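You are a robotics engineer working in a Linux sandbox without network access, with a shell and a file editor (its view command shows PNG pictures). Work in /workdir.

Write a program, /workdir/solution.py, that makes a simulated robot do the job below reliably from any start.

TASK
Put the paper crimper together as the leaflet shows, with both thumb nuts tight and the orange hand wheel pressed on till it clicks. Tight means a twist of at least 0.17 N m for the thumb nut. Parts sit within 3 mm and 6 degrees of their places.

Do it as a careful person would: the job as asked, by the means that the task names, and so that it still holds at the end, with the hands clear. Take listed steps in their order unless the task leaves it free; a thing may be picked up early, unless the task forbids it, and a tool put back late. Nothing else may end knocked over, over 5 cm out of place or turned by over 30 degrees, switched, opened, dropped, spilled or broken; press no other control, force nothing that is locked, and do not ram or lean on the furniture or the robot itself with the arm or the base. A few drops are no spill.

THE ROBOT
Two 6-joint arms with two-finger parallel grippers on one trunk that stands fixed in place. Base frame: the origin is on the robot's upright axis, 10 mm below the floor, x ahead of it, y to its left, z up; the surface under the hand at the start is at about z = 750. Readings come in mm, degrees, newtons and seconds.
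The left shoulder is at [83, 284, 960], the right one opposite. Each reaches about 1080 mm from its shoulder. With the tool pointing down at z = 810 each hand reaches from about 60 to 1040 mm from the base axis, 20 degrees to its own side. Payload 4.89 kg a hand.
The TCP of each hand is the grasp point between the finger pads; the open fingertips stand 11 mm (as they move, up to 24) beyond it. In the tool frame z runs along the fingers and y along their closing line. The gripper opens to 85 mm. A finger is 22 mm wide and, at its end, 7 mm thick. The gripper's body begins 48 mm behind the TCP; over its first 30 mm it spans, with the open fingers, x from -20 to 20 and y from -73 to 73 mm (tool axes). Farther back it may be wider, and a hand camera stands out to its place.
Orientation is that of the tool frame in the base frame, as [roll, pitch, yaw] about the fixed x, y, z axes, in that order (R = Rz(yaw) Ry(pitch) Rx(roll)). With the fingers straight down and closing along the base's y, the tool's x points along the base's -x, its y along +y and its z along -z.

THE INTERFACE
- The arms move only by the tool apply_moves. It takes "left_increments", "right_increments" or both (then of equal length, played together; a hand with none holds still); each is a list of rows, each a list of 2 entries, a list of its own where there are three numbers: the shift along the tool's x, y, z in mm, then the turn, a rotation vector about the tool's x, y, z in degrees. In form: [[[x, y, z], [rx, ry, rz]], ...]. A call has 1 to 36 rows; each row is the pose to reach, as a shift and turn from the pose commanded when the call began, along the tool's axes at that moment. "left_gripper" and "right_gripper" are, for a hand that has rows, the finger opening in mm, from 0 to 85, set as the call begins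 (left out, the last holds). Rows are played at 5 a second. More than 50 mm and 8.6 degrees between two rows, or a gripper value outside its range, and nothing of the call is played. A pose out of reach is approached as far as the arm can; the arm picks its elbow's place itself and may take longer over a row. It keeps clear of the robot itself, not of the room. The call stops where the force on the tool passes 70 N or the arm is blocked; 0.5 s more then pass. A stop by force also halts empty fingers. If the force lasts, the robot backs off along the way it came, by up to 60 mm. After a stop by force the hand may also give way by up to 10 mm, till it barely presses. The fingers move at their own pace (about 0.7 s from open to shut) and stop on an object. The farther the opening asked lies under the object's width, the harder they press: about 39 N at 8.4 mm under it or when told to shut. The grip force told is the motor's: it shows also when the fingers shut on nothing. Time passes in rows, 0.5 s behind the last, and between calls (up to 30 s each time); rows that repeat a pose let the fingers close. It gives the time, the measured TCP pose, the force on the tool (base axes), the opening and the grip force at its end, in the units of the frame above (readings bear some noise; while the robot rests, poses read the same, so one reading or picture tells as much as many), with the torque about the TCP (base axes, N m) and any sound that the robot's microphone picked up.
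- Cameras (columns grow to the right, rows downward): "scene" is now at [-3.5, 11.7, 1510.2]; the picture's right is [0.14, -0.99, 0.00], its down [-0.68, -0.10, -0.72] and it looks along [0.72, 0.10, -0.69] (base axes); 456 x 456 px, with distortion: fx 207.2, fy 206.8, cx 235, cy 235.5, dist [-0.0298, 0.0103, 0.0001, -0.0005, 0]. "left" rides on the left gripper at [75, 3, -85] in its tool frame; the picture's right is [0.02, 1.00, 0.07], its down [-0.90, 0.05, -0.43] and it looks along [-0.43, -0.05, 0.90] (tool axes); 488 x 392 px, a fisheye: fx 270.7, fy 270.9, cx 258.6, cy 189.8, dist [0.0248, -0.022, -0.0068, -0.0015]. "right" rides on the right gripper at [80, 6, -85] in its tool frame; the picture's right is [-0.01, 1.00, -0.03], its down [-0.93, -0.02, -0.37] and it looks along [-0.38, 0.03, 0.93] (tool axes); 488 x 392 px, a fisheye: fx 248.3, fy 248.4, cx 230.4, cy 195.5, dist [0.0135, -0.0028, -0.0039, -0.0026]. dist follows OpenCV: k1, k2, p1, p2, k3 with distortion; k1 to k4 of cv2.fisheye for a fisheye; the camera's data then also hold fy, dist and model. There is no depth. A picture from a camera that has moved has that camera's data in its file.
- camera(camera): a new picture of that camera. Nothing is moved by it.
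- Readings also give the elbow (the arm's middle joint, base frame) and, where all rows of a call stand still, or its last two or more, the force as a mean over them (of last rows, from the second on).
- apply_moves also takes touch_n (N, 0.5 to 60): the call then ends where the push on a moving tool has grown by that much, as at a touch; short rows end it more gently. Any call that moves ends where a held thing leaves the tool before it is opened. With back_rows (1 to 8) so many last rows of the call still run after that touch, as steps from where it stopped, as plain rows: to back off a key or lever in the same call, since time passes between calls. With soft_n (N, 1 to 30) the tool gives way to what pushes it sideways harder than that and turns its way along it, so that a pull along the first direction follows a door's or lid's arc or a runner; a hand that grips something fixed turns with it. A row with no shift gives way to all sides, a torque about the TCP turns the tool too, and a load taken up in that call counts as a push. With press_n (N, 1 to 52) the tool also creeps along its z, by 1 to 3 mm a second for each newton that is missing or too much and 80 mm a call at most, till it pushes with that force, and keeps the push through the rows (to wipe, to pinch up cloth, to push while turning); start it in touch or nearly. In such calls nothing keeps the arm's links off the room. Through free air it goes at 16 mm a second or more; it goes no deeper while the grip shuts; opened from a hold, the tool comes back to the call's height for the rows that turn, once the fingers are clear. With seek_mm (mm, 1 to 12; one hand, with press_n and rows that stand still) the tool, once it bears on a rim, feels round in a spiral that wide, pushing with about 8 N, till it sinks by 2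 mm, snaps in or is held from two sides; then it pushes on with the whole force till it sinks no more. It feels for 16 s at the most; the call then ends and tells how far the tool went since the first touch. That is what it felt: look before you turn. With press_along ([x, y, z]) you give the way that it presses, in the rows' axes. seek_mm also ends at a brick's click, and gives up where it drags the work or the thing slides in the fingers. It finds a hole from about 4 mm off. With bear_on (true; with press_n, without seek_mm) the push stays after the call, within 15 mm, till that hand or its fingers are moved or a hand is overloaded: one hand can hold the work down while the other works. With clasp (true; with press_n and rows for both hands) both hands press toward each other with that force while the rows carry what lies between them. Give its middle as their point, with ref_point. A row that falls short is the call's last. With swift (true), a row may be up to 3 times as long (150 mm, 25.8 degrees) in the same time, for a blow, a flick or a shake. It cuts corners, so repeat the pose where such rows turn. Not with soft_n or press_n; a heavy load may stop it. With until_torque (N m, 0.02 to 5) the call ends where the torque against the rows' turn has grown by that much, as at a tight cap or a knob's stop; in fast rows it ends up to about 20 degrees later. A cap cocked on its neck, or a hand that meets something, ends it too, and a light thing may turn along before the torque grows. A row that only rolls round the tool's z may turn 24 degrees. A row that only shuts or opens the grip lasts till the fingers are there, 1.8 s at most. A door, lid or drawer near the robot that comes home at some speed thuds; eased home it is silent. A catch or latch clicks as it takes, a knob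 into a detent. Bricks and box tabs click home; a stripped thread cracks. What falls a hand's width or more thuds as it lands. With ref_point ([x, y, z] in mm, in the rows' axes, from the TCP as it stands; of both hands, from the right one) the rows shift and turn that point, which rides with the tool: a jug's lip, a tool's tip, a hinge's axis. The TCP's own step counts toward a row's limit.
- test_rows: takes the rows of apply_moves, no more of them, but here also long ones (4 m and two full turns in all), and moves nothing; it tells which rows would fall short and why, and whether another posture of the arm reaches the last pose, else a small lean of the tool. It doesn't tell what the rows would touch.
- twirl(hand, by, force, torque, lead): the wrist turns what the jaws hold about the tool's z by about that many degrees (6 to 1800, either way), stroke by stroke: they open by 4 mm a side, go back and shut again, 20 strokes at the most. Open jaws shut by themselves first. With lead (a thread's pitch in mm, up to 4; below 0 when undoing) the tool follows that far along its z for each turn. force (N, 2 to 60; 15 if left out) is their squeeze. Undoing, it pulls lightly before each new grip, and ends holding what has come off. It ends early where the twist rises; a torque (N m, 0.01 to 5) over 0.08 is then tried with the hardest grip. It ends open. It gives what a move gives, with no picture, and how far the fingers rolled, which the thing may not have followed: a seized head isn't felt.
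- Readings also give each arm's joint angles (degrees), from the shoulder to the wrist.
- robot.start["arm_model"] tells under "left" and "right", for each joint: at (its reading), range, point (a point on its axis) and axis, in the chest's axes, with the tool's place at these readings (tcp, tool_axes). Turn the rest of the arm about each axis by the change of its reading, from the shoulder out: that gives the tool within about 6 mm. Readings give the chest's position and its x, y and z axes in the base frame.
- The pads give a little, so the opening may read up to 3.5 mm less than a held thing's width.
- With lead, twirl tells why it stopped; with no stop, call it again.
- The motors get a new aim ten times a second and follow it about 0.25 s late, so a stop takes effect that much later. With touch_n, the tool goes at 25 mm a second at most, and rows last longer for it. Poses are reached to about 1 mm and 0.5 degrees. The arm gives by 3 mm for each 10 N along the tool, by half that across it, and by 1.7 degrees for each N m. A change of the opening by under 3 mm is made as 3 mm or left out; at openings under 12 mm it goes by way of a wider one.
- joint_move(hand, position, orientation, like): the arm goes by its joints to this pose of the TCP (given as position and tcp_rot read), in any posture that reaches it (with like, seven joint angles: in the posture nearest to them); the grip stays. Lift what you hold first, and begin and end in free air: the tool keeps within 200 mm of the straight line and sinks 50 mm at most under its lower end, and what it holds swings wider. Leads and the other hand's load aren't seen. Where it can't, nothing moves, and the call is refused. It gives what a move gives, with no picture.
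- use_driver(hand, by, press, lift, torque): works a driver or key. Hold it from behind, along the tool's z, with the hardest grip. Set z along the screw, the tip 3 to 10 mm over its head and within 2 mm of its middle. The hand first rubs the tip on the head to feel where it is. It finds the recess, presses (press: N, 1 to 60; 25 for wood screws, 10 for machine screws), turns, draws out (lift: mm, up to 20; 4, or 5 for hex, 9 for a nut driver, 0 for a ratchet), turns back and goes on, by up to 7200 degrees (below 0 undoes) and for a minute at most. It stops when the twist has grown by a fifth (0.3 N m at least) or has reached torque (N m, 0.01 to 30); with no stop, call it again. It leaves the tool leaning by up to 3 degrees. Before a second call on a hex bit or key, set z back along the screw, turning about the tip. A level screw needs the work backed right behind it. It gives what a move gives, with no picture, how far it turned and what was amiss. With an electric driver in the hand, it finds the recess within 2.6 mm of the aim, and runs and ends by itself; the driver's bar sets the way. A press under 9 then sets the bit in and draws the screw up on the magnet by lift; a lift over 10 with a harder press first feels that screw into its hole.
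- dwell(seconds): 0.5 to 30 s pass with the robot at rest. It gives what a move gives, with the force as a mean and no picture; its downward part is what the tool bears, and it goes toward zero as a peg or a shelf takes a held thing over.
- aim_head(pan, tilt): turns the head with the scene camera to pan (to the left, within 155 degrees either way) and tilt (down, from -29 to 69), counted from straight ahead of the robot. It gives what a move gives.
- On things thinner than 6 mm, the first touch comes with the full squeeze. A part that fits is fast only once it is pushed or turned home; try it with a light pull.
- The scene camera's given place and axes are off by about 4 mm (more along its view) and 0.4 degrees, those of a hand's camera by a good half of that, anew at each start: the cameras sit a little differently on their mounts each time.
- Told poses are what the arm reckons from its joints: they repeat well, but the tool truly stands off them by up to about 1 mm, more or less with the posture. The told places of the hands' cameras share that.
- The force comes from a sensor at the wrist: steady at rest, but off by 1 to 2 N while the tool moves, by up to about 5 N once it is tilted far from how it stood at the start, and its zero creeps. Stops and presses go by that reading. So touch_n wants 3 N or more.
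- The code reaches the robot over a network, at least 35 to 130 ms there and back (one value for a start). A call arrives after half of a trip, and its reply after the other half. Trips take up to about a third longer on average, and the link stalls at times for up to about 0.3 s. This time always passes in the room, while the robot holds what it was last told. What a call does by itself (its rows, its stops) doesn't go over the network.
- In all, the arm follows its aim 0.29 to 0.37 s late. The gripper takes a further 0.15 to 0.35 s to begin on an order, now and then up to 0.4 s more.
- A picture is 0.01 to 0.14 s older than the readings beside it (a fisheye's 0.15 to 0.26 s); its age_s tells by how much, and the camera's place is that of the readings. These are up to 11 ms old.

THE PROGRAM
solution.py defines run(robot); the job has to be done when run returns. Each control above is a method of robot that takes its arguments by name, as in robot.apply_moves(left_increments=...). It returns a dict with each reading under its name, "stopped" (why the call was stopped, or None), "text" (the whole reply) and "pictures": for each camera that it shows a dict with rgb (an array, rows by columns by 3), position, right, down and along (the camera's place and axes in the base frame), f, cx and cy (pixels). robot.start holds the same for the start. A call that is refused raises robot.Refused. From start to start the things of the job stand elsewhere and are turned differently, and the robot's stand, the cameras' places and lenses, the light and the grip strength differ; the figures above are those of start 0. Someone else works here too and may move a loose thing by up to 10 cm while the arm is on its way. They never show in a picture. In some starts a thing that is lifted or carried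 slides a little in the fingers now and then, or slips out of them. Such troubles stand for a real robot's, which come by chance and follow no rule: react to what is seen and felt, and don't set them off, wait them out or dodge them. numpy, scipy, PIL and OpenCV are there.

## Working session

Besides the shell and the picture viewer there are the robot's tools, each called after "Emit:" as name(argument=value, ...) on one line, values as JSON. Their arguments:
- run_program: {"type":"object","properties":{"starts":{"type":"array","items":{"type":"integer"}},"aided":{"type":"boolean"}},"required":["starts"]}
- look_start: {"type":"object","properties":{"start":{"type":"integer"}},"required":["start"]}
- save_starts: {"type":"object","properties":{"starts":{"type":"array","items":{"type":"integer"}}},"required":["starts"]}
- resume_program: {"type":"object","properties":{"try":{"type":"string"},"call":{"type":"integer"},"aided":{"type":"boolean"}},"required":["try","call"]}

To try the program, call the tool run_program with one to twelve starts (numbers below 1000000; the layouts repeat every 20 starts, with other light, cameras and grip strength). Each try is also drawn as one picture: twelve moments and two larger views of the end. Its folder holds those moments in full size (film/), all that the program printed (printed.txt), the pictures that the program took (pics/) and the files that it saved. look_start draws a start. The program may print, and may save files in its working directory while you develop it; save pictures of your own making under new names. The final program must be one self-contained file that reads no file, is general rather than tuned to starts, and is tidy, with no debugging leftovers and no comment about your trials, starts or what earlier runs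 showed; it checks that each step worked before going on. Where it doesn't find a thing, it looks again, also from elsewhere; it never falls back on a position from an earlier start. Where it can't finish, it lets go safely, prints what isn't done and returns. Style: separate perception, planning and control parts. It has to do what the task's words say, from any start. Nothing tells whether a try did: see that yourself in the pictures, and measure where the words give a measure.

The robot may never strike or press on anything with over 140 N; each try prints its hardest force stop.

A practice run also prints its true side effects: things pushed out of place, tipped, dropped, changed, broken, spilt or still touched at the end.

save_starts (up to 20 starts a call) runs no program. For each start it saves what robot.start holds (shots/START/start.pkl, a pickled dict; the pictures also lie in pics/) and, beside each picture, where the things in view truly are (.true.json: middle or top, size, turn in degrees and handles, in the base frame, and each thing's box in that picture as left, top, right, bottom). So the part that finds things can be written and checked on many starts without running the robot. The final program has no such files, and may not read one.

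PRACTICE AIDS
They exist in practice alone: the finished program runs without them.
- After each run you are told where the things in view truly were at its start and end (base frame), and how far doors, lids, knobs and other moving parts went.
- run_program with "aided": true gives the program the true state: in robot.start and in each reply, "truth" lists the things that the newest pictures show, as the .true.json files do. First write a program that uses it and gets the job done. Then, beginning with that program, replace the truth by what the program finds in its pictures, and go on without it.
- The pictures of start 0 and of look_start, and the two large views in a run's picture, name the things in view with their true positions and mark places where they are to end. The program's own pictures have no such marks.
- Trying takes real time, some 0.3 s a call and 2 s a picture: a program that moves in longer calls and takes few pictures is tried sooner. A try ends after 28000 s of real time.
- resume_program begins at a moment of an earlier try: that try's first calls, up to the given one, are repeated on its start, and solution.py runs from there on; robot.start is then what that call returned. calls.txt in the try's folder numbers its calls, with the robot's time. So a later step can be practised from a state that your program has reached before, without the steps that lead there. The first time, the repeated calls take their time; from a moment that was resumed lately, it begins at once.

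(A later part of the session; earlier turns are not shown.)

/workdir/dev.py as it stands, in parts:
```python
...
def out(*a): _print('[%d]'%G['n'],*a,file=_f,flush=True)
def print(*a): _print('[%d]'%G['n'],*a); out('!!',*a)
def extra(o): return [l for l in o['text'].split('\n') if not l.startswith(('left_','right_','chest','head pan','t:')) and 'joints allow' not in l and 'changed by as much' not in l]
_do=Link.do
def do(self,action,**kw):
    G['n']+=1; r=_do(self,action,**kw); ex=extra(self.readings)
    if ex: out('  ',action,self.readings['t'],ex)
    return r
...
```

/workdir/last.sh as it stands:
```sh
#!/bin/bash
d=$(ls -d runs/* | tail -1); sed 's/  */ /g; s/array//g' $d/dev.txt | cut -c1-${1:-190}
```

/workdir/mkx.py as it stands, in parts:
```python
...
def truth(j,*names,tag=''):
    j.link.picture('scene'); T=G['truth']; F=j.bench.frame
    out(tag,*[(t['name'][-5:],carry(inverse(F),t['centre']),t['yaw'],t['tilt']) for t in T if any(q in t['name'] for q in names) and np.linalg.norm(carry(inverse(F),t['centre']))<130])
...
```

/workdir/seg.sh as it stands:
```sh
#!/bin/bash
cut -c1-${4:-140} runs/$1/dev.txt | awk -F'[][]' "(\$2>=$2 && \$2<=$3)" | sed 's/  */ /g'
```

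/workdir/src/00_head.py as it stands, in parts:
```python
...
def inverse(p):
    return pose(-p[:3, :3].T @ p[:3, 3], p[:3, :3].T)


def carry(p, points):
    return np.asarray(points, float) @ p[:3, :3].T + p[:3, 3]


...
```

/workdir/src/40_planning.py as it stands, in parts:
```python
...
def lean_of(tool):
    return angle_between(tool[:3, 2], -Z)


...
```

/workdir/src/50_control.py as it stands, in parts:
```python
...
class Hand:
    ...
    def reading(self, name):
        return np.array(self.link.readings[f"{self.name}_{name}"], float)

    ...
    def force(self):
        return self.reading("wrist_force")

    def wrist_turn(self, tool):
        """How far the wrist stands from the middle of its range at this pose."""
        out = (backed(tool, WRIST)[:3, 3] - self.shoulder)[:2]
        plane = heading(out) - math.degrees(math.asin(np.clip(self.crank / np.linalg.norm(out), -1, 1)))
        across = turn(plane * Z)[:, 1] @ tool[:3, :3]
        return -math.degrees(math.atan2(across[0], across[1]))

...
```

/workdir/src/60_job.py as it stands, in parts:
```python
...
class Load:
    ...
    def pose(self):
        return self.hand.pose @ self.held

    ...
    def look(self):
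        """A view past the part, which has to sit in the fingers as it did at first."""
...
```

```bash
cd /workdir && ./seg.sh 031_start16 360 500 330 | grep -v "held\|lies\|  seek\|check\| bed"; echo; ./seg.sh 031_start19 425 715 330 | grep -v "held\|lies\|  seek\|check\| bed"
```

```text
[369] TAKE thumb nut right [ 509.9 -106.4 749.7] lean 0 hold [ 0. 0. 20.8] open 37 w 23.7/23.2 err [0.2 0.1 0. ] 
[373] stands 0.74 0.74
[387] insert thumb nut (0, 0) short 6.3 [-2.5 0.3 5.1]
[393] twirl 706.5 ['fingers rolled: 1130.0', 'strokes: 7']
[394] twirl 769.5 ['fingers rolled: 900.0', 'strokes: 6']
[395] twirl 805.3 ['fingers rolled: 307.0', 'strokes: 4', 'stopped: the twist at the wrist rose to the torque asked for']
[407] twist 4 [0.15, 0.13, 0.17, 0.31, 0.36, 0.34] [34, 35, 35, 34, 34, 35]
[410] !! thumb nut: the left hand fell short by 11 mm and 2 degrees
[410] ATTEMPT thumb nut t 828.7 cpu 42
[424] TAKE thumb nut right [ 491.9 -275.7 749.7] lean 0 hold [ 0. 0. 20.8] open 37 w 23.7/23.2 err [-0.1 -0.3 -0.4] 
[428] stands 0.71 0.79
[442] insert thumb nut (0, 0) short 6.4 [ 2.4 -0.1 2.3]
[448] twirl 948.0 ['fingers rolled: 1120.0', 'strokes: 7']
[449] twirl 1010.6 ['fingers rolled: 900.0', 'strokes: 6']
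[450] twirl 1046.2 ['fingers rolled: 307.0', 'strokes: 4', 'stopped: the twist at the wrist rose to the torque asked for']
[478] twist 4 [-0.04, -0.08, 0.09, 0.08, 0.15, 0.13, 0.16, 0.2, 0.16, 0.1, 0.15, 0.18, 0.19, 0.19, 0.19, 0.24, 0.31, 0.26, 0.29, 0.26, 0.34, 0.32] [40, 38, 35, 35, 35, 35, 35, 35, 35, 35, 36, 35, 36, 36, 37, 37, 37, 38, 38, 39, 40, 42]
[487] frame [-1.9 38.9] 38.9 sup 0.71
[491] frame [-0.1 -0.5] -0.6 sup 0.78
[491] seated thumb nut sup 0.88 [ 0.3 0.1 -0.3] [-0.6 -0.4 -0. ] -0.2
[491] ATTEMPT hand wheel t 1111.1 cpu 44

[432] twist 4 [0.12, 0.17, 0.18, 0.12, 0.11, 0.08, -0.06, 0.01, -0.04, -0.03, -0.1, 0.14, 0.16, 0.23, 0.23, 0.25, 0.28, 0.23, 0.18, 0.17, 0.22, 0.17] [22, 21, 23, 22, 22, 23, 22, 21, 20, 19, 21, 21, 19, 20, 20, 20, 22, 22, 24, 24, 24, 24]
[462] twist 5.50 [0.16, 0.23, 0.21, 0.26, 0.12, 0.25, 0.18, 0.17, 0.15, 0.15, 0.06, 0.04, -0.02, -0.02, -0.08, -0.02, 0.19, 0.3, 0.21, 0.21, 0.22, 0.18] [22, 22, 23, 25, 30, 31, 32, 31, 32, 31, 31, 31, 30, 29, 28, 22, 23, 24, 24, 25, 29, 30]
[475] twist 8 [-0.06, 0.15, 0.26, 0.38, 0.3] [36, 35, 35, 36, 36]
[478] !! thumb nut: the left hand fell short by 9 mm and 1 degrees
[478] ATTEMPT thumb nut t 990.5 cpu 44
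[492] TAKE thumb nut right [ 412.4 -314.1 756.1] lean 0 hold [ 0. 0. 20.8] open 37 w 21.3/22.8 err [-0.7 -0.5 0.1] 
[496] stands 0.67 0.82
[512] insert thumb nut (0, 0) short 5.4 [ 0.9 -0.8 3.3]
[518] twirl 1058.5 ['stops so far: 1, the hardest at 70 N', 'stopped: the force on the tool passed its limit at 70 N (the readings are from after the stop); the commanded pose is now the measured one', 'fingers rolled: 129.0', 'strokes: 2']
[519] apply_moves 1063.1 ['stops so far: 1, the hardest at 70 N']
[520] apply_moves 1064.5 ['stops so far: 1, the hardest at 70 N']
[521] apply_moves 1066.0 ['stops so far: 1, the hardest at 70 N']
[522] apply_moves 1067.4 ['stops so far: 1, the hardest at 70 N']
[523] apply_moves 1069.5 ['stops so far: 1, the hardest at 70 N']
[524] dwell 1070.7 ['stops so far: 1, the hardest at 70 N']
[525] apply_moves 1072.1 ['stops so far: 1, the hardest at 70 N']
[526] apply_moves 1073.5 ['stops so far: 1, the hardest at 70 N']
[527] apply_moves 1075.0 ['stops so far: 1, the hardest at 70 N']
[528] apply_moves 1076.4 ['stops so far: 1, the hardest at 70 N']
[529] apply_moves 1077.8 ['stops so far: 1, the hardest at 70 N']
[530] apply_moves 1079.3 ['stops so far: 1, the hardest at 70 N']
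[531] apply_moves 1080.7 ['stops so far: 1, the hardest at 70 N']
[532] apply_moves 1082.2 ['stops so far: 1, the hardest at 70 N']
[533] apply_moves 1083.6 ['stops so far: 1, the hardest at 70 N']
[534] apply_moves 1085.0 ['stops so far: 1, the hardest at 70 N']
[535] apply_moves 1086.5 ['stops so far: 1, the hardest at 70 N']
[536] apply_moves 1087.9 ['stops so far: 1, the hardest at 70 N']
[537] apply_moves 1089.3 ['stops so far: 1, the hardest at 70 N']
[538] apply_moves 1090.8 ['stops so far: 1, the hardest at 70 N']
[539] apply_moves 1092.2 ['stops so far: 1, the hardest at 70 N']
[540] apply_moves 1093.6 ['stops so far: 1, the hardest at 70 N']
[541] apply_moves 1095.0 ['stops so far: 1, the hardest at 70 N']
[542] apply_moves 1096.5 ['stops so far: 1, the hardest at 70 N']
[543] apply_moves 1097.9 ['stops so far: 1, the hardest at 70 N']
[544] apply_moves 1099.3 ['stops so far: 1, the hardest at 70 N']
[545] apply_moves 1100.8 ['stops so far: 1, the hardest at 70 N']
[546] apply_moves 1102.2 ['stops so far: 1, the hardest at 70 N']
[546] twist 4 [0.01, 0.0, -0.01, 0.02, 0.01, 0.03, 0.01, 0.01, 0.01, 0.01, 0.04, 0.01, 0.03, 0.01, 0.03, 0.02, 0.01, 0.03, 0.03, 0.04, 0.03, 0.02] [20, 20, 20, 19, 20, 19, 19, 20, 20, 19, 19, 19, 19, 20, 20, 20, 20, 19, 19, 20, 19, 19]
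[547] apply_moves 1104.4 ['stops so far: 1, the hardest at 70 N']
[548] dwell 1105.5 ['stops so far: 1, the hardest at 70 N']
[549] twirl 1171.1 ['stops so far: 1, the hardest at 70 N', 'fingers rolled: 1030.0', 'strokes: 7']
[550] twirl 1234.5 ['stops so far: 1, the hardest at 70 N', 'fingers rolled: 900.0', 'strokes: 6']
[551] twirl 1259.5 ['stops so far: 1, the hardest at 70 N', 'fingers rolled: 126.0', 'strokes: 3', 'stopped: the twist at the wrist rose to the torque asked for']
[552] apply_moves 1263.8 ['stops so far: 1, the hardest at 70 N']
[553] apply_moves 1265.9 ['stops so far: 1, the hardest at 70 N']
[554] dwell 1267.1 ['stops so far: 1, the hardest at 70 N']
[555] apply_moves 1268.5 ['stops so far: 1, the hardest at 70 N']
[556] apply_moves 1269.9 ['stops so far: 1, the hardest at 70 N']
[557] apply_moves 1271.4 ['stops so far: 1, the hardest at 70 N']
[558] apply_moves 1272.8 ['stops so far: 1, the hardest at 70 N']
[559] apply_moves 1274.2 ['stops so far: 1, the hardest at 70 N']
[560] apply_moves 1275.7 ['stops so far: 1, the hardest at 70 N']
[561] apply_moves 1277.1 ['stops so far: 1, the hardest at 70 N']
[562] apply_moves 1278.5 ['stops so far: 1, the hardest at 70 N']
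[563] apply_moves 1280.0 ['stops so far: 1, the hardest at 70 N']
[564] apply_moves 1281.4 ['stops so far: 1, the hardest at 70 N']
[565] apply_moves 1282.9 ['stops so far: 1, the hardest at 70 N']
[566] apply_moves 1285.0 ['stops so far: 1, the hardest at 70 N']
[567] apply_moves 1286.4 ['stops so far: 1, the hardest at 70 N']
[568] apply_moves 1287.9 ['stops so far: 1, the hardest at 70 N']
[569] apply_moves 1289.3 ['stops so far: 1, the hardest at 70 N']
[570] apply_moves 1290.8 ['stops so far: 1, the hardest at 70 N']
[571] apply_moves 1292.2 ['stops so far: 1, the hardest at 70 N']
[572] apply_moves 1293.7 ['stops so far: 1, the hardest at 70 N']
[573] apply_moves 1295.1 ['stops so far: 1, the hardest at 70 N']
[574] apply_moves 1296.5 ['stops so far: 1, the hardest at 70 N']
[575] apply_moves 1298.0 ['stops so far: 1, the hardest at 70 N']
[576] apply_moves 1299.4 ['stops so far: 1, the hardest at 70 N']
[576] twist 4 [0.07, 0.09, 0.13, 0.07, 0.1, 0.07, 0.11, 0.05, 0.04, 0.01, -0.04, -0.09, 0.07, 0.12, 0.14, 0.15, 0.17, 0.16, 0.19, 0.19, 0.19, 0.17] [22, 22, 22, 23, 22, 22, 22, 22, 21, 20, 19, 22, 20, 20, 20, 20, 20, 21, 20, 20, 21, 21]
[577] apply_moves 1300.8 ['stops so far: 1, the hardest at 70 N']
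[578] dwell 1302.0 ['stops so far: 1, the hardest at 70 N']
[579] apply_moves 1305.0 ['stops so far: 1, the hardest at 70 N']
[580] apply_moves 1306.4 ['stops so far: 1, the hardest at 70 N']
[581] apply_moves 1307.9 ['stops so far: 1, the hardest at 70 N']
[582] apply_moves 1309.3 ['stops so far: 1, the hardest at 70 N']
[583] apply_moves 1311.6 ['stops so far: 1, the hardest at 70 N']
[584] dwell 1312.8 ['stops so far: 1, the hardest at 70 N']
[585] apply_moves 1314.2 ['stops so far: 1, the hardest at 70 N']
[586] apply_moves 1315.7 ['stops so far: 1, the hardest at 70 N']
[587] apply_moves 1317.2 ['stops so far: 1, the hardest at 70 N']
[588] apply_moves 1318.6 ['stops so far: 1, the hardest at 70 N']
[589] apply_moves 1321.7 ['stops so far: 1, the hardest at 70 N']
[590] apply_moves 1323.1 ['stops so far: 1, the hardest at 70 N']
[591] apply_moves 1324.5 ['stops so far: 1, the hardest at 70 N']
[592] apply_moves 1325.9 ['stops so far: 1, the hardest at 70 N']
[593] apply_moves 1327.4 ['stops so far: 1, the hardest at 70 N']
[594] apply_moves 1328.8 ['stops so far: 1, the hardest at 70 N']
[595] apply_moves 1330.2 ['stops so far: 1, the hardest at 70 N']
[596] apply_moves 1331.7 ['stops so far: 1, the hardest at 70 N']
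[597] apply_moves 1333.8 ['stops so far: 1, the hardest at 70 N']
[598] apply_moves 1335.2 ['stops so far: 1, the hardest at 70 N']
[599] apply_moves 1336.7 ['stops so far: 1, the hardest at 70 N']
[600] apply_moves 1338.1 ['stops so far: 1, the hardest at 70 N']
[601] apply_moves 1339.6 ['stops so far: 1, the hardest at 70 N']
[602] apply_moves 1341.0 ['stops so far: 1, the hardest at 70 N']
[603] apply_moves 1342.4 ['stops so far: 1, the hardest at 70 N']
[604] apply_moves 1343.8 ['stops so far: 1, the hardest at 70 N']
[605] apply_moves 1345.3 ['stops so far: 1, the hardest at 70 N']
[606] apply_moves 1347.7 ['stops so far: 1, the hardest at 70 N']
[606] twist 5.50 [0.04, -0.01, -0.05, -0.11, 0.01, 0.15, 0.2, 0.16, 0.17, 0.16, 0.13, 0.17, 0.11, 0.16, 0.11, 0.14, 0.1, 0.1, 0.05, 0.0, -0.01, -0.08] [36, 36, 34, 33, 22, 23, 22, 23, 24, 24, 24, 25, 30, 30, 31, 31, 31, 32, 31, 31, 31, 30]
[607] apply_moves 1349.1 ['stops so far: 1, the hardest at 70 N']
[608] dwell 1350.2 ['stops so far: 1, the hardest at 70 N']
[609] apply_moves 1353.3 ['stops so far: 1, the hardest at 70 N']
[610] apply_moves 1354.7 ['stops so far: 1, the hardest at 70 N']
[611] apply_moves 1356.2 ['stops so far: 1, the hardest at 70 N']
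[612] apply_moves 1357.6 ['stops so far: 1, the hardest at 70 N']
[613] apply_moves 1359.2 ['stops so far: 1, the hardest at 70 N']
[614] dwell 1360.3 ['stops so far: 1, the hardest at 70 N']
[615] apply_moves 1361.8 ['stops so far: 1, the hardest at 70 N']
[616] apply_moves 1363.2 ['stops so far: 1, the hardest at 70 N']
[617] apply_moves 1364.6 ['stops so far: 1, the hardest at 70 N']
[618] apply_moves 1366.1 ['stops so far: 1, the hardest at 70 N']
[619] apply_moves 1367.5 ['stops so far: 1, the hardest at 70 N']
[620] apply_moves 1368.9 ['stops so far: 1, the hardest at 70 N']
[621] apply_moves 1370.4 ['stops so far: 1, the hardest at 70 N']
[622] apply_moves 1372.5 ['stops so far: 1, the hardest at 70 N']
[623] apply_moves 1373.9 ['stops so far: 1, the hardest at 70 N']
[624] apply_moves 1375.4 ['stops so far: 1, the hardest at 70 N']
[625] apply_moves 1376.8 ['stops so far: 1, the hardest at 70 N']
[626] apply_moves 1378.2 ['stops so far: 1, the hardest at 70 N']
[627] apply_moves 1379.7 ['stops so far: 1, the hardest at 70 N']
[628] apply_moves 1381.1 ['stops so far: 1, the hardest at 70 N']
[629] apply_moves 1382.6 ['stops so far: 1, the hardest at 70 N']
[630] apply_moves 1384.0 ['stops so far: 1, the hardest at 70 N']
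[631] apply_moves 1385.5 ['stops so far: 1, the hardest at 70 N']
[632] apply_moves 1386.9 ['stops so far: 1, the hardest at 70 N']
[633] apply_moves 1388.3 ['stops so far: 1, the hardest at 70 N']
[634] apply_moves 1389.9 ['stops so far: 1, the hardest at 70 N']
[635] apply_moves 1391.4 ['stops so far: 1, the hardest at 70 N']
[636] apply_moves 1392.8 ['stops so far: 1, the hardest at 70 N']
[636] twist 8 [0.16, 0.15, 0.11, 0.11, 0.04, -0.02, -0.06, -0.08, -0.13, -0.04, 0.12, 0.18, 0.16, 0.17, 0.2, 0.19, 0.19, 0.23, 0.18, 0.18, 0.2, 0.19] [31, 32, 32, 32, 31, 31, 31, 37, 34, 33, 34, 34, 33, 34, 34, 35, 34, 35, 35, 35, 35, 36]
[637] apply_moves 1394.2 ['stops so far: 1, the hardest at 70 N']
[638] dwell 1395.4 ['stops so far: 1, the hardest at 70 N']
[639] twirl 1407.5 ['stops so far: 1, the hardest at 70 N', 'fingers rolled: 0.0', 'strokes: 2', 'stopped: the twist at the wrist rose to the torque asked for']
[640] apply_moves 1410.6 ['stops so far: 1, the hardest at 70 N']
[641] apply_moves 1412.0 ['stops so far: 1, the hardest at 70 N']
[642] apply_moves 1413.4 ['stops so far: 1, the hardest at 70 N']
[643] apply_moves 1414.8 ['stops so far: 1, the hardest at 70 N']
[644] apply_moves 1417.1 ['stops so far: 1, the hardest at 70 N']
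[645] dwell 1418.2 ['stops so far: 1, the hardest at 70 N']
[646] apply_moves 1419.6 ['stops so far: 1, the hardest at 70 N']
[647] apply_moves 1421.1 ['stops so far: 1, the hardest at 70 N']
[648] apply_moves 1422.5 ['stops so far: 1, the hardest at 70 N']
[649] apply_moves 1423.9 ['stops so far: 1, the hardest at 70 N']
[650] apply_moves 1425.4 ['stops so far: 1, the hardest at 70 N']
[651] apply_moves 1426.8 ['stops so far: 1, the hardest at 70 N']
[652] apply_moves 1428.2 ['stops so far: 1, the hardest at 70 N']
[653] apply_moves 1429.7 ['stops so far: 1, the hardest at 70 N']
[654] apply_moves 1431.1 ['stops so far: 1, the hardest at 70 N']
[655] apply_moves 1432.5 ['stops so far: 1, the hardest at 70 N']
[656] apply_moves 1434.0 ['stops so far: 1, the hardest at 70 N']
[657] apply_moves 1435.4 ['stops so far: 1, the hardest at 70 N']
[658] apply_moves 1437.5 ['stops so far: 1, the hardest at 70 N']
[659] apply_moves 1439.0 ['stops so far: 1, the hardest at 70 N']
[660] apply_moves 1440.4 ['stops so far: 1, the hardest at 70 N']
[661] apply_moves 1441.8 ['stops so far: 1, the hardest at 70 N']
[662] apply_moves 1443.2 ['stops so far: 1, the hardest at 70 N']
[663] apply_moves 1444.7 ['stops so far: 1, the hardest at 70 N']
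[664] apply_moves 1446.1 ['stops so far: 1, the hardest at 70 N']
[665] apply_moves 1448.2 ['stops so far: 1, the hardest at 70 N']
[666] apply_moves 1449.7 ['stops so far: 1, the hardest at 70 N']
[667] apply_moves 1451.2 ['stops so far: 1, the hardest at 70 N']
[667] twist 4 [-0.04, -0.07, -0.1, -0.11, -0.1, 0.07, 0.19, 0.19, 0.14, 0.14, 0.11, 0.07, 0.03, 0.02, -0.01, -0.06, -0.05, -0.07, -0.11, -0.14, -0.02, 0.11] [22, 22, 21, 19, 21, 20, 21, 22, 22, 23, 23, 25, 22, 23, 22, 23, 22, 21, 20, 22, 20, 21]
[668] apply_moves 1452.7 ['stops so far: 1, the hardest at 70 N']
[669] dwell 1453.8 ['stops so far: 1, the hardest at 70 N']
[670] twirl 1465.9 ['stops so far: 1, the hardest at 70 N', 'fingers rolled: 0.0', 'strokes: 2', 'stopped: the twist at the wrist rose to the torque asked for']
[671] apply_moves 1469.0 ['stops so far: 1, the hardest at 70 N']
[672] apply_moves 1470.4 ['stops so far: 1, the hardest at 70 N']
[673] apply_moves 1471.9 ['stops so far: 1, the hardest at 70 N']
[674] apply_moves 1473.3 ['stops so far: 1, the hardest at 70 N']
[675] apply_moves 1474.9 ['stops so far: 1, the hardest at 70 N']
[676] dwell 1476.1 ['stops so far: 1, the hardest at 70 N']
[677] apply_moves 1477.5 ['stops so far: 1, the hardest at 70 N']
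[678] apply_moves 1479.0 ['stops so far: 1, the hardest at 70 N']
[679] apply_moves 1480.4 ['stops so far: 1, the hardest at 70 N']
[680] apply_moves 1481.8 ['stops so far: 1, the hardest at 70 N']
[681] apply_moves 1483.2 ['stops so far: 1, the hardest at 70 N']
[682] apply_moves 1484.7 ['stops so far: 1, the hardest at 70 N']
[683] apply_moves 1486.1 ['stops so far: 1, the hardest at 70 N']
[684] apply_moves 1487.5 ['stops so far: 1, the hardest at 70 N']
[685] apply_moves 1489.0 ['stops so far: 1, the hardest at 70 N']
[686] apply_moves 1490.4 ['stops so far: 1, the hardest at 70 N']
[687] apply_moves 1491.8 ['stops so far: 1, the hardest at 70 N']
[688] apply_moves 1493.3 ['stops so far: 1, the hardest at 70 N']
[689] apply_moves 1494.7 ['stops so far: 1, the hardest at 70 N']
[690] apply_moves 1496.8 ['stops so far: 1, the hardest at 70 N']
[691] apply_moves 1498.2 ['stops so far: 1, the hardest at 70 N']
[692] apply_moves 1499.7 ['stops so far: 1, the hardest at 70 N']
[693] apply_moves 1501.1 ['stops so far: 1, the hardest at 70 N']
[694] apply_moves 1502.5 ['stops so far: 1, the hardest at 70 N']
[695] apply_moves 1504.0 ['stops so far: 1, the hardest at 70 N']
[696] apply_moves 1506.1 ['stops so far: 1, the hardest at 70 N']
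[697] apply_moves 1507.6 ['stops so far: 1, the hardest at 70 N']
[698] apply_moves 1509.0 ['stops so far: 1, the hardest at 70 N']
[698] twist 4 [-0.06, -0.08, -0.09, -0.12, -0.08, 0.06, 0.16, 0.17, 0.13, 0.13, 0.11, 0.13, 0.06, -0.03, 0.0, -0.02, -0.06, -0.11, -0.09, -0.12, -0.03, 0.13] [24, 23, 23, 21, 20, 21, 21, 22, 22, 23, 23, 24, 25, 22, 22, 22, 22, 20, 20, 21, 20, 21]
[699] apply_moves 1510.4 ['stops so far: 1, the hardest at 70 N']
[700] dwell 1511.6 ['stops so far: 1, the hardest at 70 N']
[700] !! thumb nut: it does not come tight
[700] ATTEMPT thumb nut t 1511.6 cpu 47
[701] apply_moves 1515.6 ['stops so far: 1, the hardest at 70 N']
[702] apply_moves 1519.8 ['stops so far: 1, the hardest at 70 N']
[703] apply_moves 1522.1 ['stops so far: 1, the hardest at 70 N']
[704] apply_moves 1525.5 ['stops so far: 1, the hardest at 70 N']
[706] apply_moves 1530.3 ['stops so far: 1, the hardest at 70 N']
[707] frame [-2.3 18.4] 19.4 sup 0.67
[707] at seat 0.90 [0.1 0.3 0.3]
[708] apply_moves 1534.7 ['stops so far: 1, the hardest at 70 N']
[709] apply_moves 1536.7 ['stops so far: 1, the hardest at 70 N']
[710] apply_moves 1538.2 ['stops so far: 1, the hardest at 70 N']
[711] apply_moves 1539.6 ['stops so far: 1, the hardest at 70 N']
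[712] apply_moves 1541.1 ['stops so far: 1, the hardest at 70 N']
[713] apply_moves 1543.3 ['stops so far: 1, the hardest at 70 N']
[713] !! thumb nut: the feed plate is not under the fingertips
[713] ATTEMPT thumb nut t 1543.3 cpu 48
[714] apply_moves 1546.8 ['stops so far: 1, the hardest at 70 N']
[715] apply_moves 1549.2 ['stops so far: 1, the hardest at 70 N']
```

```bash
cd /workdir && sed -i "s/'head pan','t:'))/'head pan','t:','stops so far'))/" dev.py && python -c "
import cv2,glob,numpy as np
rows=[]
for s in (16,19):
    fs=sorted(glob.glob('runs/031_start%d/film/*'%s))[7:12]; print(fs)
    rows.append(np.hstack([cv2.resize(cv2.imread(f)[130:260,270:370],None,fx=3,fy=3,interpolation=cv2.INTER_CUBIC) for f in fs]))
cv2.imwrite('o.png',np.vstack(rows))"; grep "twist \|frame \[" runs/031_start{8,10,11}/dev.txt | awk -F'[][]' '$2>400' | cut -c10-210
```

```text
['runs/031_start16/film/07_810s.png', 'runs/031_start16/film/08_1011s.png', 'runs/031_start16/film/09_1182s.png', 'runs/031_start16/film/10_1455s.png', 'runs/031_start16/film/11_1617s.png']
['runs/031_start19/film/07_850s.png', 'runs/031_start19/film/08_1048s.png', 'runs/031_start19/film/09_1301s.png', 'runs/031_start19/film/10_1520s.png', 'runs/031_start19/film/11_1868s.png']
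start8/dev.txt:[422]   frame [-0.3  0.4] 0.0 sup 0.71
start8/dev.txt:[454]   frame [ 1.2 -0.2] -0.1 sup 0.77
start8/dev.txt:[493]    twirl 981.2 ['fingers rolled: 203.0', 'strokes: 4', 'stopped: the twist at the wrist rose to the torque asked for']
start8/dev.txt:[507]    twist 4 [0.17, 0.15, 0.16, 0.25, 0.26, 0.3, 0.35, 0.27] [23, 22, 23, 23, 23, 23, 25, 25]
start8/dev.txt:[548]    twirl 1221.7 ['fingers rolled: 202.0', 'strokes: 4', 'stopped: the twist at the wrist rose to the torque asked for']
start8/dev.txt:[564]    twist 4 [0.05, -0.02, -0.07, 0.01, 0.16, 0.24, 0.26, 0.29, 0.31, 0.34] [29, 27, 25, 24, 23, 24, 23, 24, 24, 26]
start8/dev.txt:[590]   frame [-0.4  0.2] -0.2 sup 0.72
start8/dev.txt:[617]   frame [1.4 0.1] -0.2 sup 0.79
start10/dev.txt:[409]    twirl 899.5 ['fingers rolled: 640.0', 'strokes: 6', 'stopped: the twist at the wrist rose to the torque asked for']
start10/dev.txt:[428]    twist 4 [-0.01, 0.13, 0.03, 0.23, 0.09, 0.15, 0.14, 0.23, 0.35, 0.11, 0.33, 0.31, 0.46] [48, 48, 47, 48, 47, 47, 46, 46, 44, 42, 41, 40, 40]
start10/dev.txt:[454]   frame [ 0.3 -3.2] 2.0 sup 0.61
start10/dev.txt:[479]    twirl 1196.6 ['fingers rolled: 460.0', 'strokes: 5', 'stopped: the twist at the wrist rose to the torque asked for']
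start10/dev.txt:[493]    twist 4 [0.0, -0.04, 0.07, 0.1, 0.02, 0.38, 0.17, 0.44] [48, 49, 48, 49, 48, 48, 49, 48]
start10/dev.txt:[519]   frame [-1.4 -4.4] 0.3 sup 0.52
start10/dev.txt:[557]   frame [-0.   0.1] -1.4 sup 0.82
start11/dev.txt:[417]    twirl 897.7 ['fingers rolled: 638.0', 'strokes: 6', 'stopped: the twist at the wrist rose to the torque asked for']
start11/dev.txt:[445]    twist 4 [0.05, 0.13, 0.13, 0.19, 0.15, 0.15, 0.09, 0.11, 0.14, 0.08, 0.06, 0.05, 0.0, 0.0, -0.03, -0.06, 0.06, 0.19, 0.21, 0.19, 0.17, 0.16] [18, 18, 18, 18, 19, 20, 20, 21, 21
start11/dev.txt:[475]    twist 5.50 [-0.05, -0.06, 0.13, 0.17, 0.18, 0.19, 0.2, 0.18, 0.12, 0.1, 0.09, 0.08, 0.03, 0.01, -0.02, -0.04, -0.06, 0.08, 0.2, 0.2, 0.19, 0.19] [18, 17, 17, 18, 18, 20, 20, 21
start11/dev.txt:[490]    twist 8 [-0.07, -0.14, 0.02, 0.17, 0.24, 0.33, 0.37] [31, 30, 29, 29, 29, 29, 31]
start11/dev.txt:[533]    twirl 1253.2 ['fingers rolled: 617.0', 'strokes: 6', 'stopped: the twist at the wrist rose to the torque asked for']
start11/dev.txt:[561]    twist 4 [-0.03, 0.01, 0.0, 0.01, 0.03, 0.09, 0.18, 0.16, 0.14, 0.18, 0.11, 0.1, 0.09, 0.07, 0.06, -0.01, -0.04, -0.04, -0.06, -0.09, -0.12, 0.02] [19, 19, 19, 19, 19, 19, 18, 2
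start11/dev.txt:[591]    twist 5.50 [0.08, 0.05, 0.0, -0.05, -0.07, -0.07, 0.11, 0.16, 0.22, 0.18, 0.14, 0.17, 0.13, 0.12, 0.13, 0.08, 0.0, 0.0, -0.03, -0.06, -0.06, 0.01] [24, 24, 24, 19, 18, 17, 17, 
start11/dev.txt:[612]    twist 8 [0.11, 0.1, 0.04, -0.03, -0.04, -0.08, 0.06, 0.27, 0.27, 0.26, 0.31, 0.34, 0.4] [27, 26, 25, 31, 30, 29, 29, 29, 28, 29, 28, 29, 29]
start11/dev.txt:[656]   frame [-0.6  0.1] -0.4 sup 0.73
```

View /workdir/o.png

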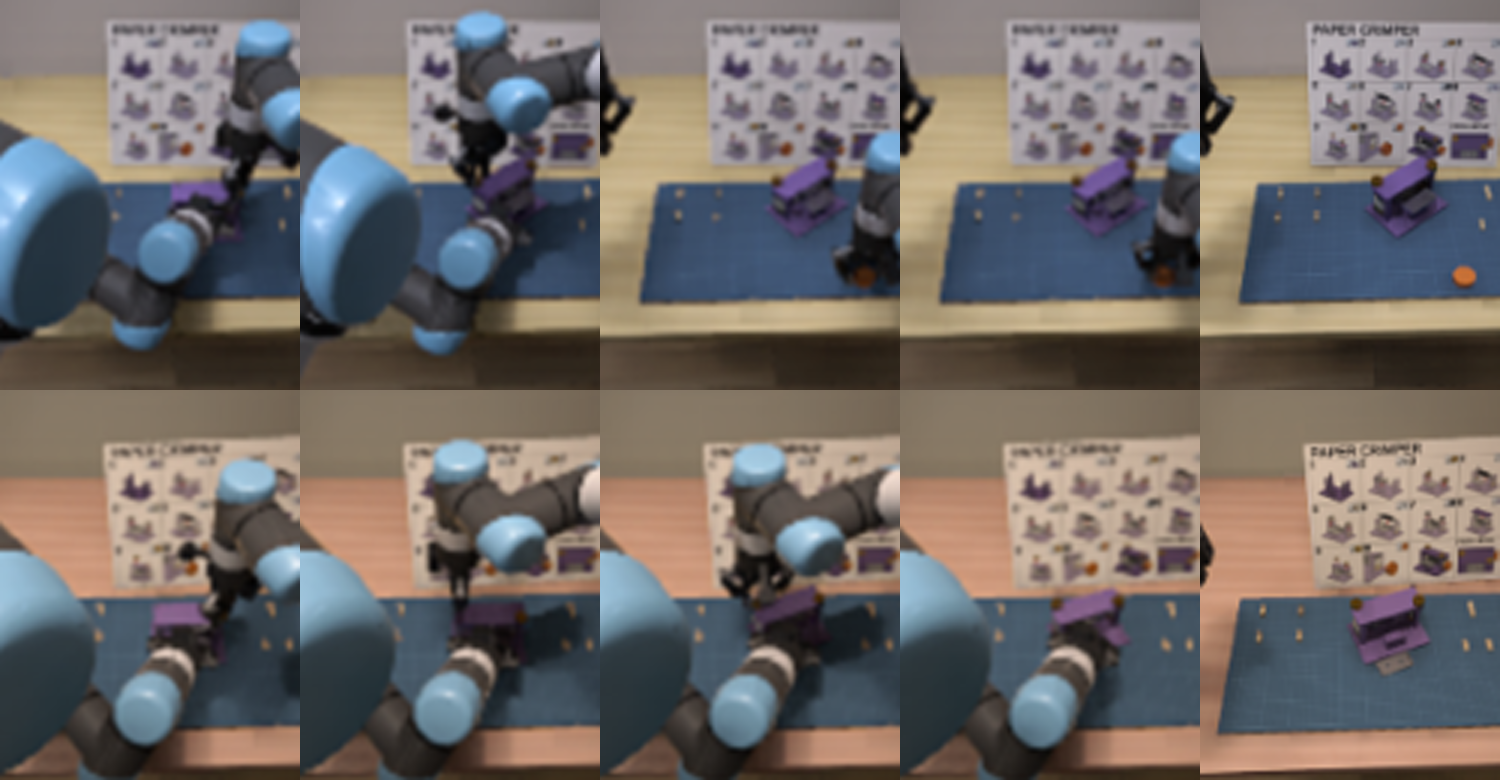

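```bash
cd /workdir && cat > x1.py <<'E'
def experiment(j):
    h=j.right; o=j.left; F=j.bench.frame; k=j.bench.scale
    def rep(tag):
        out(tag,'tcp',carry(inverse(F),h.pose[:3,3]),'wr %.0f'%h.wrist_turn(h.pose),'lean %.1f'%lean_of(h.pose),'w',h.opening,'F',h.force@F[:3,:3],'oF',o.force@F[:3,:3],'otcp',carry(inverse(F),o.pose[:3,3]))
        truth(j,'plate','nut','frame')
    rep('start'); out(h.reading('joint angles'),o.reading('joint angles'))
    h.look(); o.look()
    for by in (100,100,100,100,100):
        j.link.do('twirl',hand='right',by=by,lead=0.8,torque=0.06); rep('tw')
        h.look(); o.look()
E
python mkx.py x1.py 031_start19 517
```

```text
(no output)
```

Emit:
resume_program(try="031_start19", call=517, aided=true)

```text
start 19: the program ran to its end; ended at 1131 s after 23 calls; force stops 0; side effects: crimper table is still touched; picture: runs/032_start19/film.png
truly, at the start (base frame, mm): brass bearing middle [388.0, 203.0, 756.0], turned -140.0 degrees; brass bearing middle [347.0, 73.0, 756.0], turned 136.0 degrees; white bearing middle [399.0, -149.0, 761.0], turned 94.0 degrees; white bearing middle [394.0, 10.0, 761.0], turned 12.0 degrees; black bearing middle [417.0, 73.0, 757.0], turned 165.0 degrees; black bearing middle [343.0, 282.0, 746.0], turned 147.0 degrees; long roller middle [493.0, 153.0, 765.0], turned 2.0 degrees; short roller middle [557.0, 163.0, 761.0], turned 155.0 degrees; crimper bridge middle [569.0, -253.0, 760.0], turned 103.0 degrees; feed plate middle [482.0, -229.0, 762.0], turned -91.0 degrees; hand wheel middle [482.0, -369.0, 750.0], turned -117.0 degrees; thumb nut middle [374.0, -231.0, 756.0], turned 159.0 degrees; thumb nut middle [412.0, -313.0, 756.0], turned 162.0 degrees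; leaflet middle [743.0, -100.0, 872.0], turned -85.0 degrees; crimper frame middle [485.0, -53.0, 796.0], turned -88.0 degrees; blue project board middle [461.0, -54.0, 752.0], turned -88.0 degrees
truly, at the end (base frame, mm): brass bearing middle [496.0, 1.0, 781.0], turned -88.0 degrees; brass bearing middle [500.0, -110.0, 781.0], turned 92.0 degrees; white bearing middle [500.0, -110.0, 798.0], turned 92.0 degrees; white bearing middle [496.0, 1.0, 798.0], turned 92.0 degrees; black bearing middle [495.0, 1.0, 817.0], turned -88.0 degrees; black bearing middle [500.0, -110.0, 817.0], turned 92.0 degrees; long roller middle [498.0, -61.0, 787.0], turned 2.0 degrees; short roller middle [498.0, -54.0, 809.0], turned 2.0 degrees; crimper bridge middle [498.0, -55.0, 828.0], turned -88.0 degrees; feed plate middle [454.0, -56.0, 798.0], turned -88.0 degrees; hand wheel middle [482.0, -371.0, 750.0], turned -113.0 degrees; thumb nut middle [483.0, -111.0, 838.0], turned -57.0 degrees; thumb nut middle [512.0, 2.0, 843.0], turned 65.0 degrees; crimper frame middle [485.0, -55.0, 796.0], turned -88.0 degrees; blue project board middle [461.0, -55.0, 752.0], turned -88.0 degrees; leaflet middle [743.0, -100.0, 872.0], turned -85.0 degrees
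```

```bash
cd /workdir && ./last.sh 260
```

```text
[517] start tcp [-55.4 16.6 114.5] wr 62 lean 0.1 w 26.4 F [0.1 0.5 0.8] oF [-0.9 -0.5 19.7] otcp [ -3.8 -55.7 70.9]
[518] ('plate', ([ 0.5, -44.9, 48.4]), -88.0, 0) ('b nut', ([ 55.7, -18.2, 88.4]), -57.0, 0) ('b nut', ([-55. , 15.5, 94.4]), -155.0, 0) ('frame', ([ 0.8, -13.9, 46.4]), -88.0, 0)
[518] [ 30.5 26.6 0. 100.1 126.8 90. -62.1] [ 47.3 42.3 0. 124.8 215.9 113.2 19.2]
[521] twirl 1060.3 ['fingers rolled: 100.0', 'strokes: 2']
[521] tw tcp [-54.4 15.8 114.2] wr -38 lean 0.6 w 32.5 F [ 0.6 -0. 1.3] oF [-0.8 -0.4 19.6] otcp [ -3.7 -55.7 70.9]
[522] ('plate', ([ 0.5, -44.9, 48.4]), -88.0, 0) ('b nut', ([ 55.7, -18.2, 88.4]), -57.0, 0) ('b nut', ([-55. , 15.5, 94.4]), 105.0, 0) ('frame', ([ 0.8, -13.9, 46.4]), -88.0, 0)
[525] twirl 1069.2 ['fingers rolled: 100.0', 'strokes: 2']
[525] tw tcp [-54.9 16.2 114.3] wr -138 lean 0.4 w 32.5 F [ 0.6 -0. 0.5] oF [-0.6 -0.8 19.4] otcp [ -3.7 -55.7 70.9]
[526] ('plate', ([ 0.5, -44.9, 48.4]), -88.0, 0) ('b nut', ([ 55.7, -18.2, 88.4]), -57.0, 0) ('b nut', ([-55. , 15.5, 93.4]), 5.0, 0) ('frame', ([ 0.8, -13.9, 46.4]), -88.0, 0)
[529] twirl 1092.0 ['fingers rolled: 100.0', 'strokes: 2']
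[529] tw tcp [-54.2 15.8 113.9] wr -118 lean 0.2 w 32.9 F [ 1.1 -0. 0.9] oF [-0. -0.6 19.9] otcp [ -3.6 -55.8 70.9]
[530] ('plate', ([ 0.5, -44.9, 48.4]), -88.0, 0) ('b nut', ([ 56.7, -18.2, 88.4]), -57.0, 0) ('b nut', ([-55. , 15.5, 93.4]), -95.0, 0) ('frame', ([ 0.8, -13.9, 46.4]), -88.0, 0)
[533] twirl 1114.6 ['fingers rolled: 100.0', 'strokes: 3']
[533] tw tcp [-54.6 15.6 113.9] wr -99 lean 0.8 w 34.8 F [0.6 0.2 0.7] oF [ 0.2 -0.4 19.6] otcp [ -3.5 -55.8 70.9]
[534] ('plate', ([ 0.5, -44.9, 48.4]), -88.0, 0) ('b nut', ([ 56.7, -18.2, 88.4]), -57.0, 0) ('b nut', ([-55. , 15.5, 93.4]), 165.0, 0) ('frame', ([ 0.8, -13.9, 46.4]), -88.0, 0)
[537] twirl 1130.5 ['fingers rolled: 100.0', 'strokes: 2']
[537] tw tcp [-53.9 15.5 113.9] wr -138 lean 0.9 w 34.8 F [0.3 0.1 0.6] oF [ 0.2 -1.1 20.2] otcp [ -3.4 -55.8 70.9]
[538] ('plate', ([ 0.5, -44.9, 48.4]), -88.0, 0) ('b nut', ([ 56.7, -18.2, 88.4]), -57.0, 0) ('b nut', ([-55. , 15.5, 93.4]), 65.0, 0) ('frame', ([ 0.8, -13.9, 46.4]), -88.0, 0)
```

```bash
cd /workdir && cat > x1.py <<'E'
def experiment(j):
    h=j.right; o=j.left; F=j.bench.frame; k=j.bench.scale
    def rep(tag):
        out(tag,'tcp',carry(inverse(F),h.pose[:3,3]),'wr %.0f'%h.wrist_turn(h.pose),'lean %.1f'%lean_of(h.pose),'w',h.opening,'F',h.force@F[:3,:3],'oF',o.force@F[:3,:3],'otcp',carry(inverse(F),o.pose[:3,3]))
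        truth(j,'plate','nut','frame')
    for by in (1800,1800):
        j.link.do('twirl',hand='right',by=by,lead=0.8,torque=0.06); rep('tw'); out(h.reading('joint angles'))
        h.look(); o.look()
E
python mkx.py x1.py 031_start19 517
```

```text
(no output)
```

Emit:
resume_program(try="031_start19", call=517, aided=true)

```text
start 19: the program ran to its end; ended at 1144 s after 8 calls; force stops 1, the hardest at 70 N; side effects: the hand isn't clear of crimper bridge; picture: runs/033_start19/film.png
truly, at the start (base frame, mm): brass bearing middle [388.0, 203.0, 756.0], turned -140.0 degrees; brass bearing middle [347.0, 73.0, 756.0], turned 136.0 degrees; white bearing middle [399.0, -149.0, 761.0], turned 94.0 degrees; white bearing middle [394.0, 10.0, 761.0], turned 12.0 degrees; black bearing middle [417.0, 73.0, 757.0], turned 165.0 degrees; black bearing middle [343.0, 282.0, 746.0], turned 147.0 degrees; long roller middle [493.0, 153.0, 765.0], turned 2.0 degrees; short roller middle [557.0, 163.0, 761.0], turned 155.0 degrees; crimper bridge middle [569.0, -253.0, 760.0], turned 103.0 degrees; feed plate middle [482.0, -229.0, 762.0], turned -91.0 degrees; hand wheel middle [482.0, -369.0, 750.0], turned -117.0 degrees; thumb nut middle [374.0, -231.0, 756.0], turned 159.0 degrees; thumb nut middle [412.0, -313.0, 756.0], turned 162.0 degrees; leaflet middle [743.0, -100.0, 872.0], turned -85.0 degrees; crimper frame middle [485.0, -53.0, 796.0], turned -88.0 degrees; blue project board middle [461.0, -54.0, 752.0], turned -88.0 degrees
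truly, at the end (base frame, mm): brass bearing middle [504.0, -2.0, 781.0], turned -65.0 degrees; brass bearing middle [551.0, -103.0, 781.0], turned 115.0 degrees; white bearing middle [551.0, -103.0, 798.0], turned 115.0 degrees; white bearing middle [504.0, -2.0, 798.0], turned 115.0 degrees; black bearing middle [504.0, -2.0, 817.0], turned -65.0 degrees; black bearing middle [550.0, -103.0, 817.0], turned 115.0 degrees; long roller middle [531.0, -60.0, 787.0], turned 25.0 degrees; short roller middle [528.0, -53.0, 809.0], turned 25.0 degrees; crimper bridge middle [527.0, -52.0, 828.0], turned -66.0 degrees; feed plate middle [488.0, -71.0, 798.0], turned -67.0 degrees; hand wheel middle [482.0, -371.0, 750.0], turned -113.0 degrees; thumb nut middle [535.0, -110.0, 838.0], turned -24.0 degrees; thumb nut middle [519.0, 5.0, 840.0], turned -140.0 degrees; blue project board middle [460.0, -55.0, 752.0], turned -88.0 degrees; crimper frame middle [515.0, -58.0, 796.0], turned -65.0 degrees; leaflet middle [743.0, -100.0, 872.0], turned -85.0 degrees
```

```bash
cd /workdir && ./last.sh 260
```

```text
[518] twirl 1075.3 ['stopped: the force on the tool passed its limit at 70 N (the readings are from after the stop); the commanded pose is now the measured one', 'fingers rolled: 390.0', 'strokes: 3']
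[518] tw tcp [-53.8 16.7 113. ] wr 5 lean 0.9 w 32.5 F [ 0.5 -0.2 1.2] oF [ 0.8 -0.7 -0.5] otcp [ 0.1 -55.4 85. ]
[519] ('plate', ([ 17.9, -12.6, 48.4]), -68.0, 0) ('b nut', ([59.9, 32.7, 88.4]), -25.0, 0) ('b nut', ([-56.6, 23.6, 93.4]), 179.0, 0) ('frame', ([ 6.1, 15.9, 46.4]), -66.0, 0)
[519] [ 30. 26.4 0. 100.7 127.4 89.2 -5. ]
[522] twirl 1143.9 ['fingers rolled: 1050.0', 'strokes: 7']
[522] tw tcp [-56.5 23.7 112. ] wr -148 lean 1.0 w 32.5 F [0.5 0.1 0.6] oF [ 0.5 -0.8 -0.9] otcp [ 0.6 -55.6 87.8]
[523] ('plate', ([ 16.9, -11.6, 48.4]), -67.0, 0) ('b nut', ([57.9, 33.8, 88.4]), -24.0, 0) ('b nut', ([-57.7, 22.6, 90.4]), -140.0, 0) ('frame', ([ 5.1, 16. , 46.4]), -65.0, 0)
[523] [ 30.2 27.2 0. 99.9 128.1 90. 148.1]
```

```bash
cd /workdir && ls runs/033_start19/film runs/033_start19/pics | tail -22; python -c "
import cv2,glob,numpy as np
fs=sorted(glob.glob('runs/033_start19/pics/*.png'))[-6:-3]+sorted(glob.glob('runs/032_start19/pics/*.png'))[-18:-15]; print(fs)
ims=[]
for f in fs:
    im=cv2.imread(f)
    if 'scene' in f: im=im[150:290,170:340]
    ims.append(cv2.resize(im,(488,392),interpolation=cv2.INTER_CUBIC))
cv2.imwrite('o.png',np.vstack([np.hstack(ims[3:]),np.hstack(ims[:3])]))"
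```

```text
04_1075s.png
05_1144s.png
06_1144s.png
07_1144s.png
08_1144s.png
09_1144s.png
10_1144s.png
11_1144s.png

runs/033_start19/pics:
574_scene.json
574_scene.png
575_right.json
575_right.png
576_left.json
576_left.png
579_scene.json
579_scene.png
580_right.json
580_right.png
581_left.json
581_left.png
['runs/033_start19/pics/574_scene.png', 'runs/033_start19/pics/575_right.png', 'runs/033_start19/pics/576_left.png', 'runs/032_start19/pics/572_scene.png', 'runs/032_start19/pics/573_right.png', 'runs/032_start19/pics/574_left.png']
```

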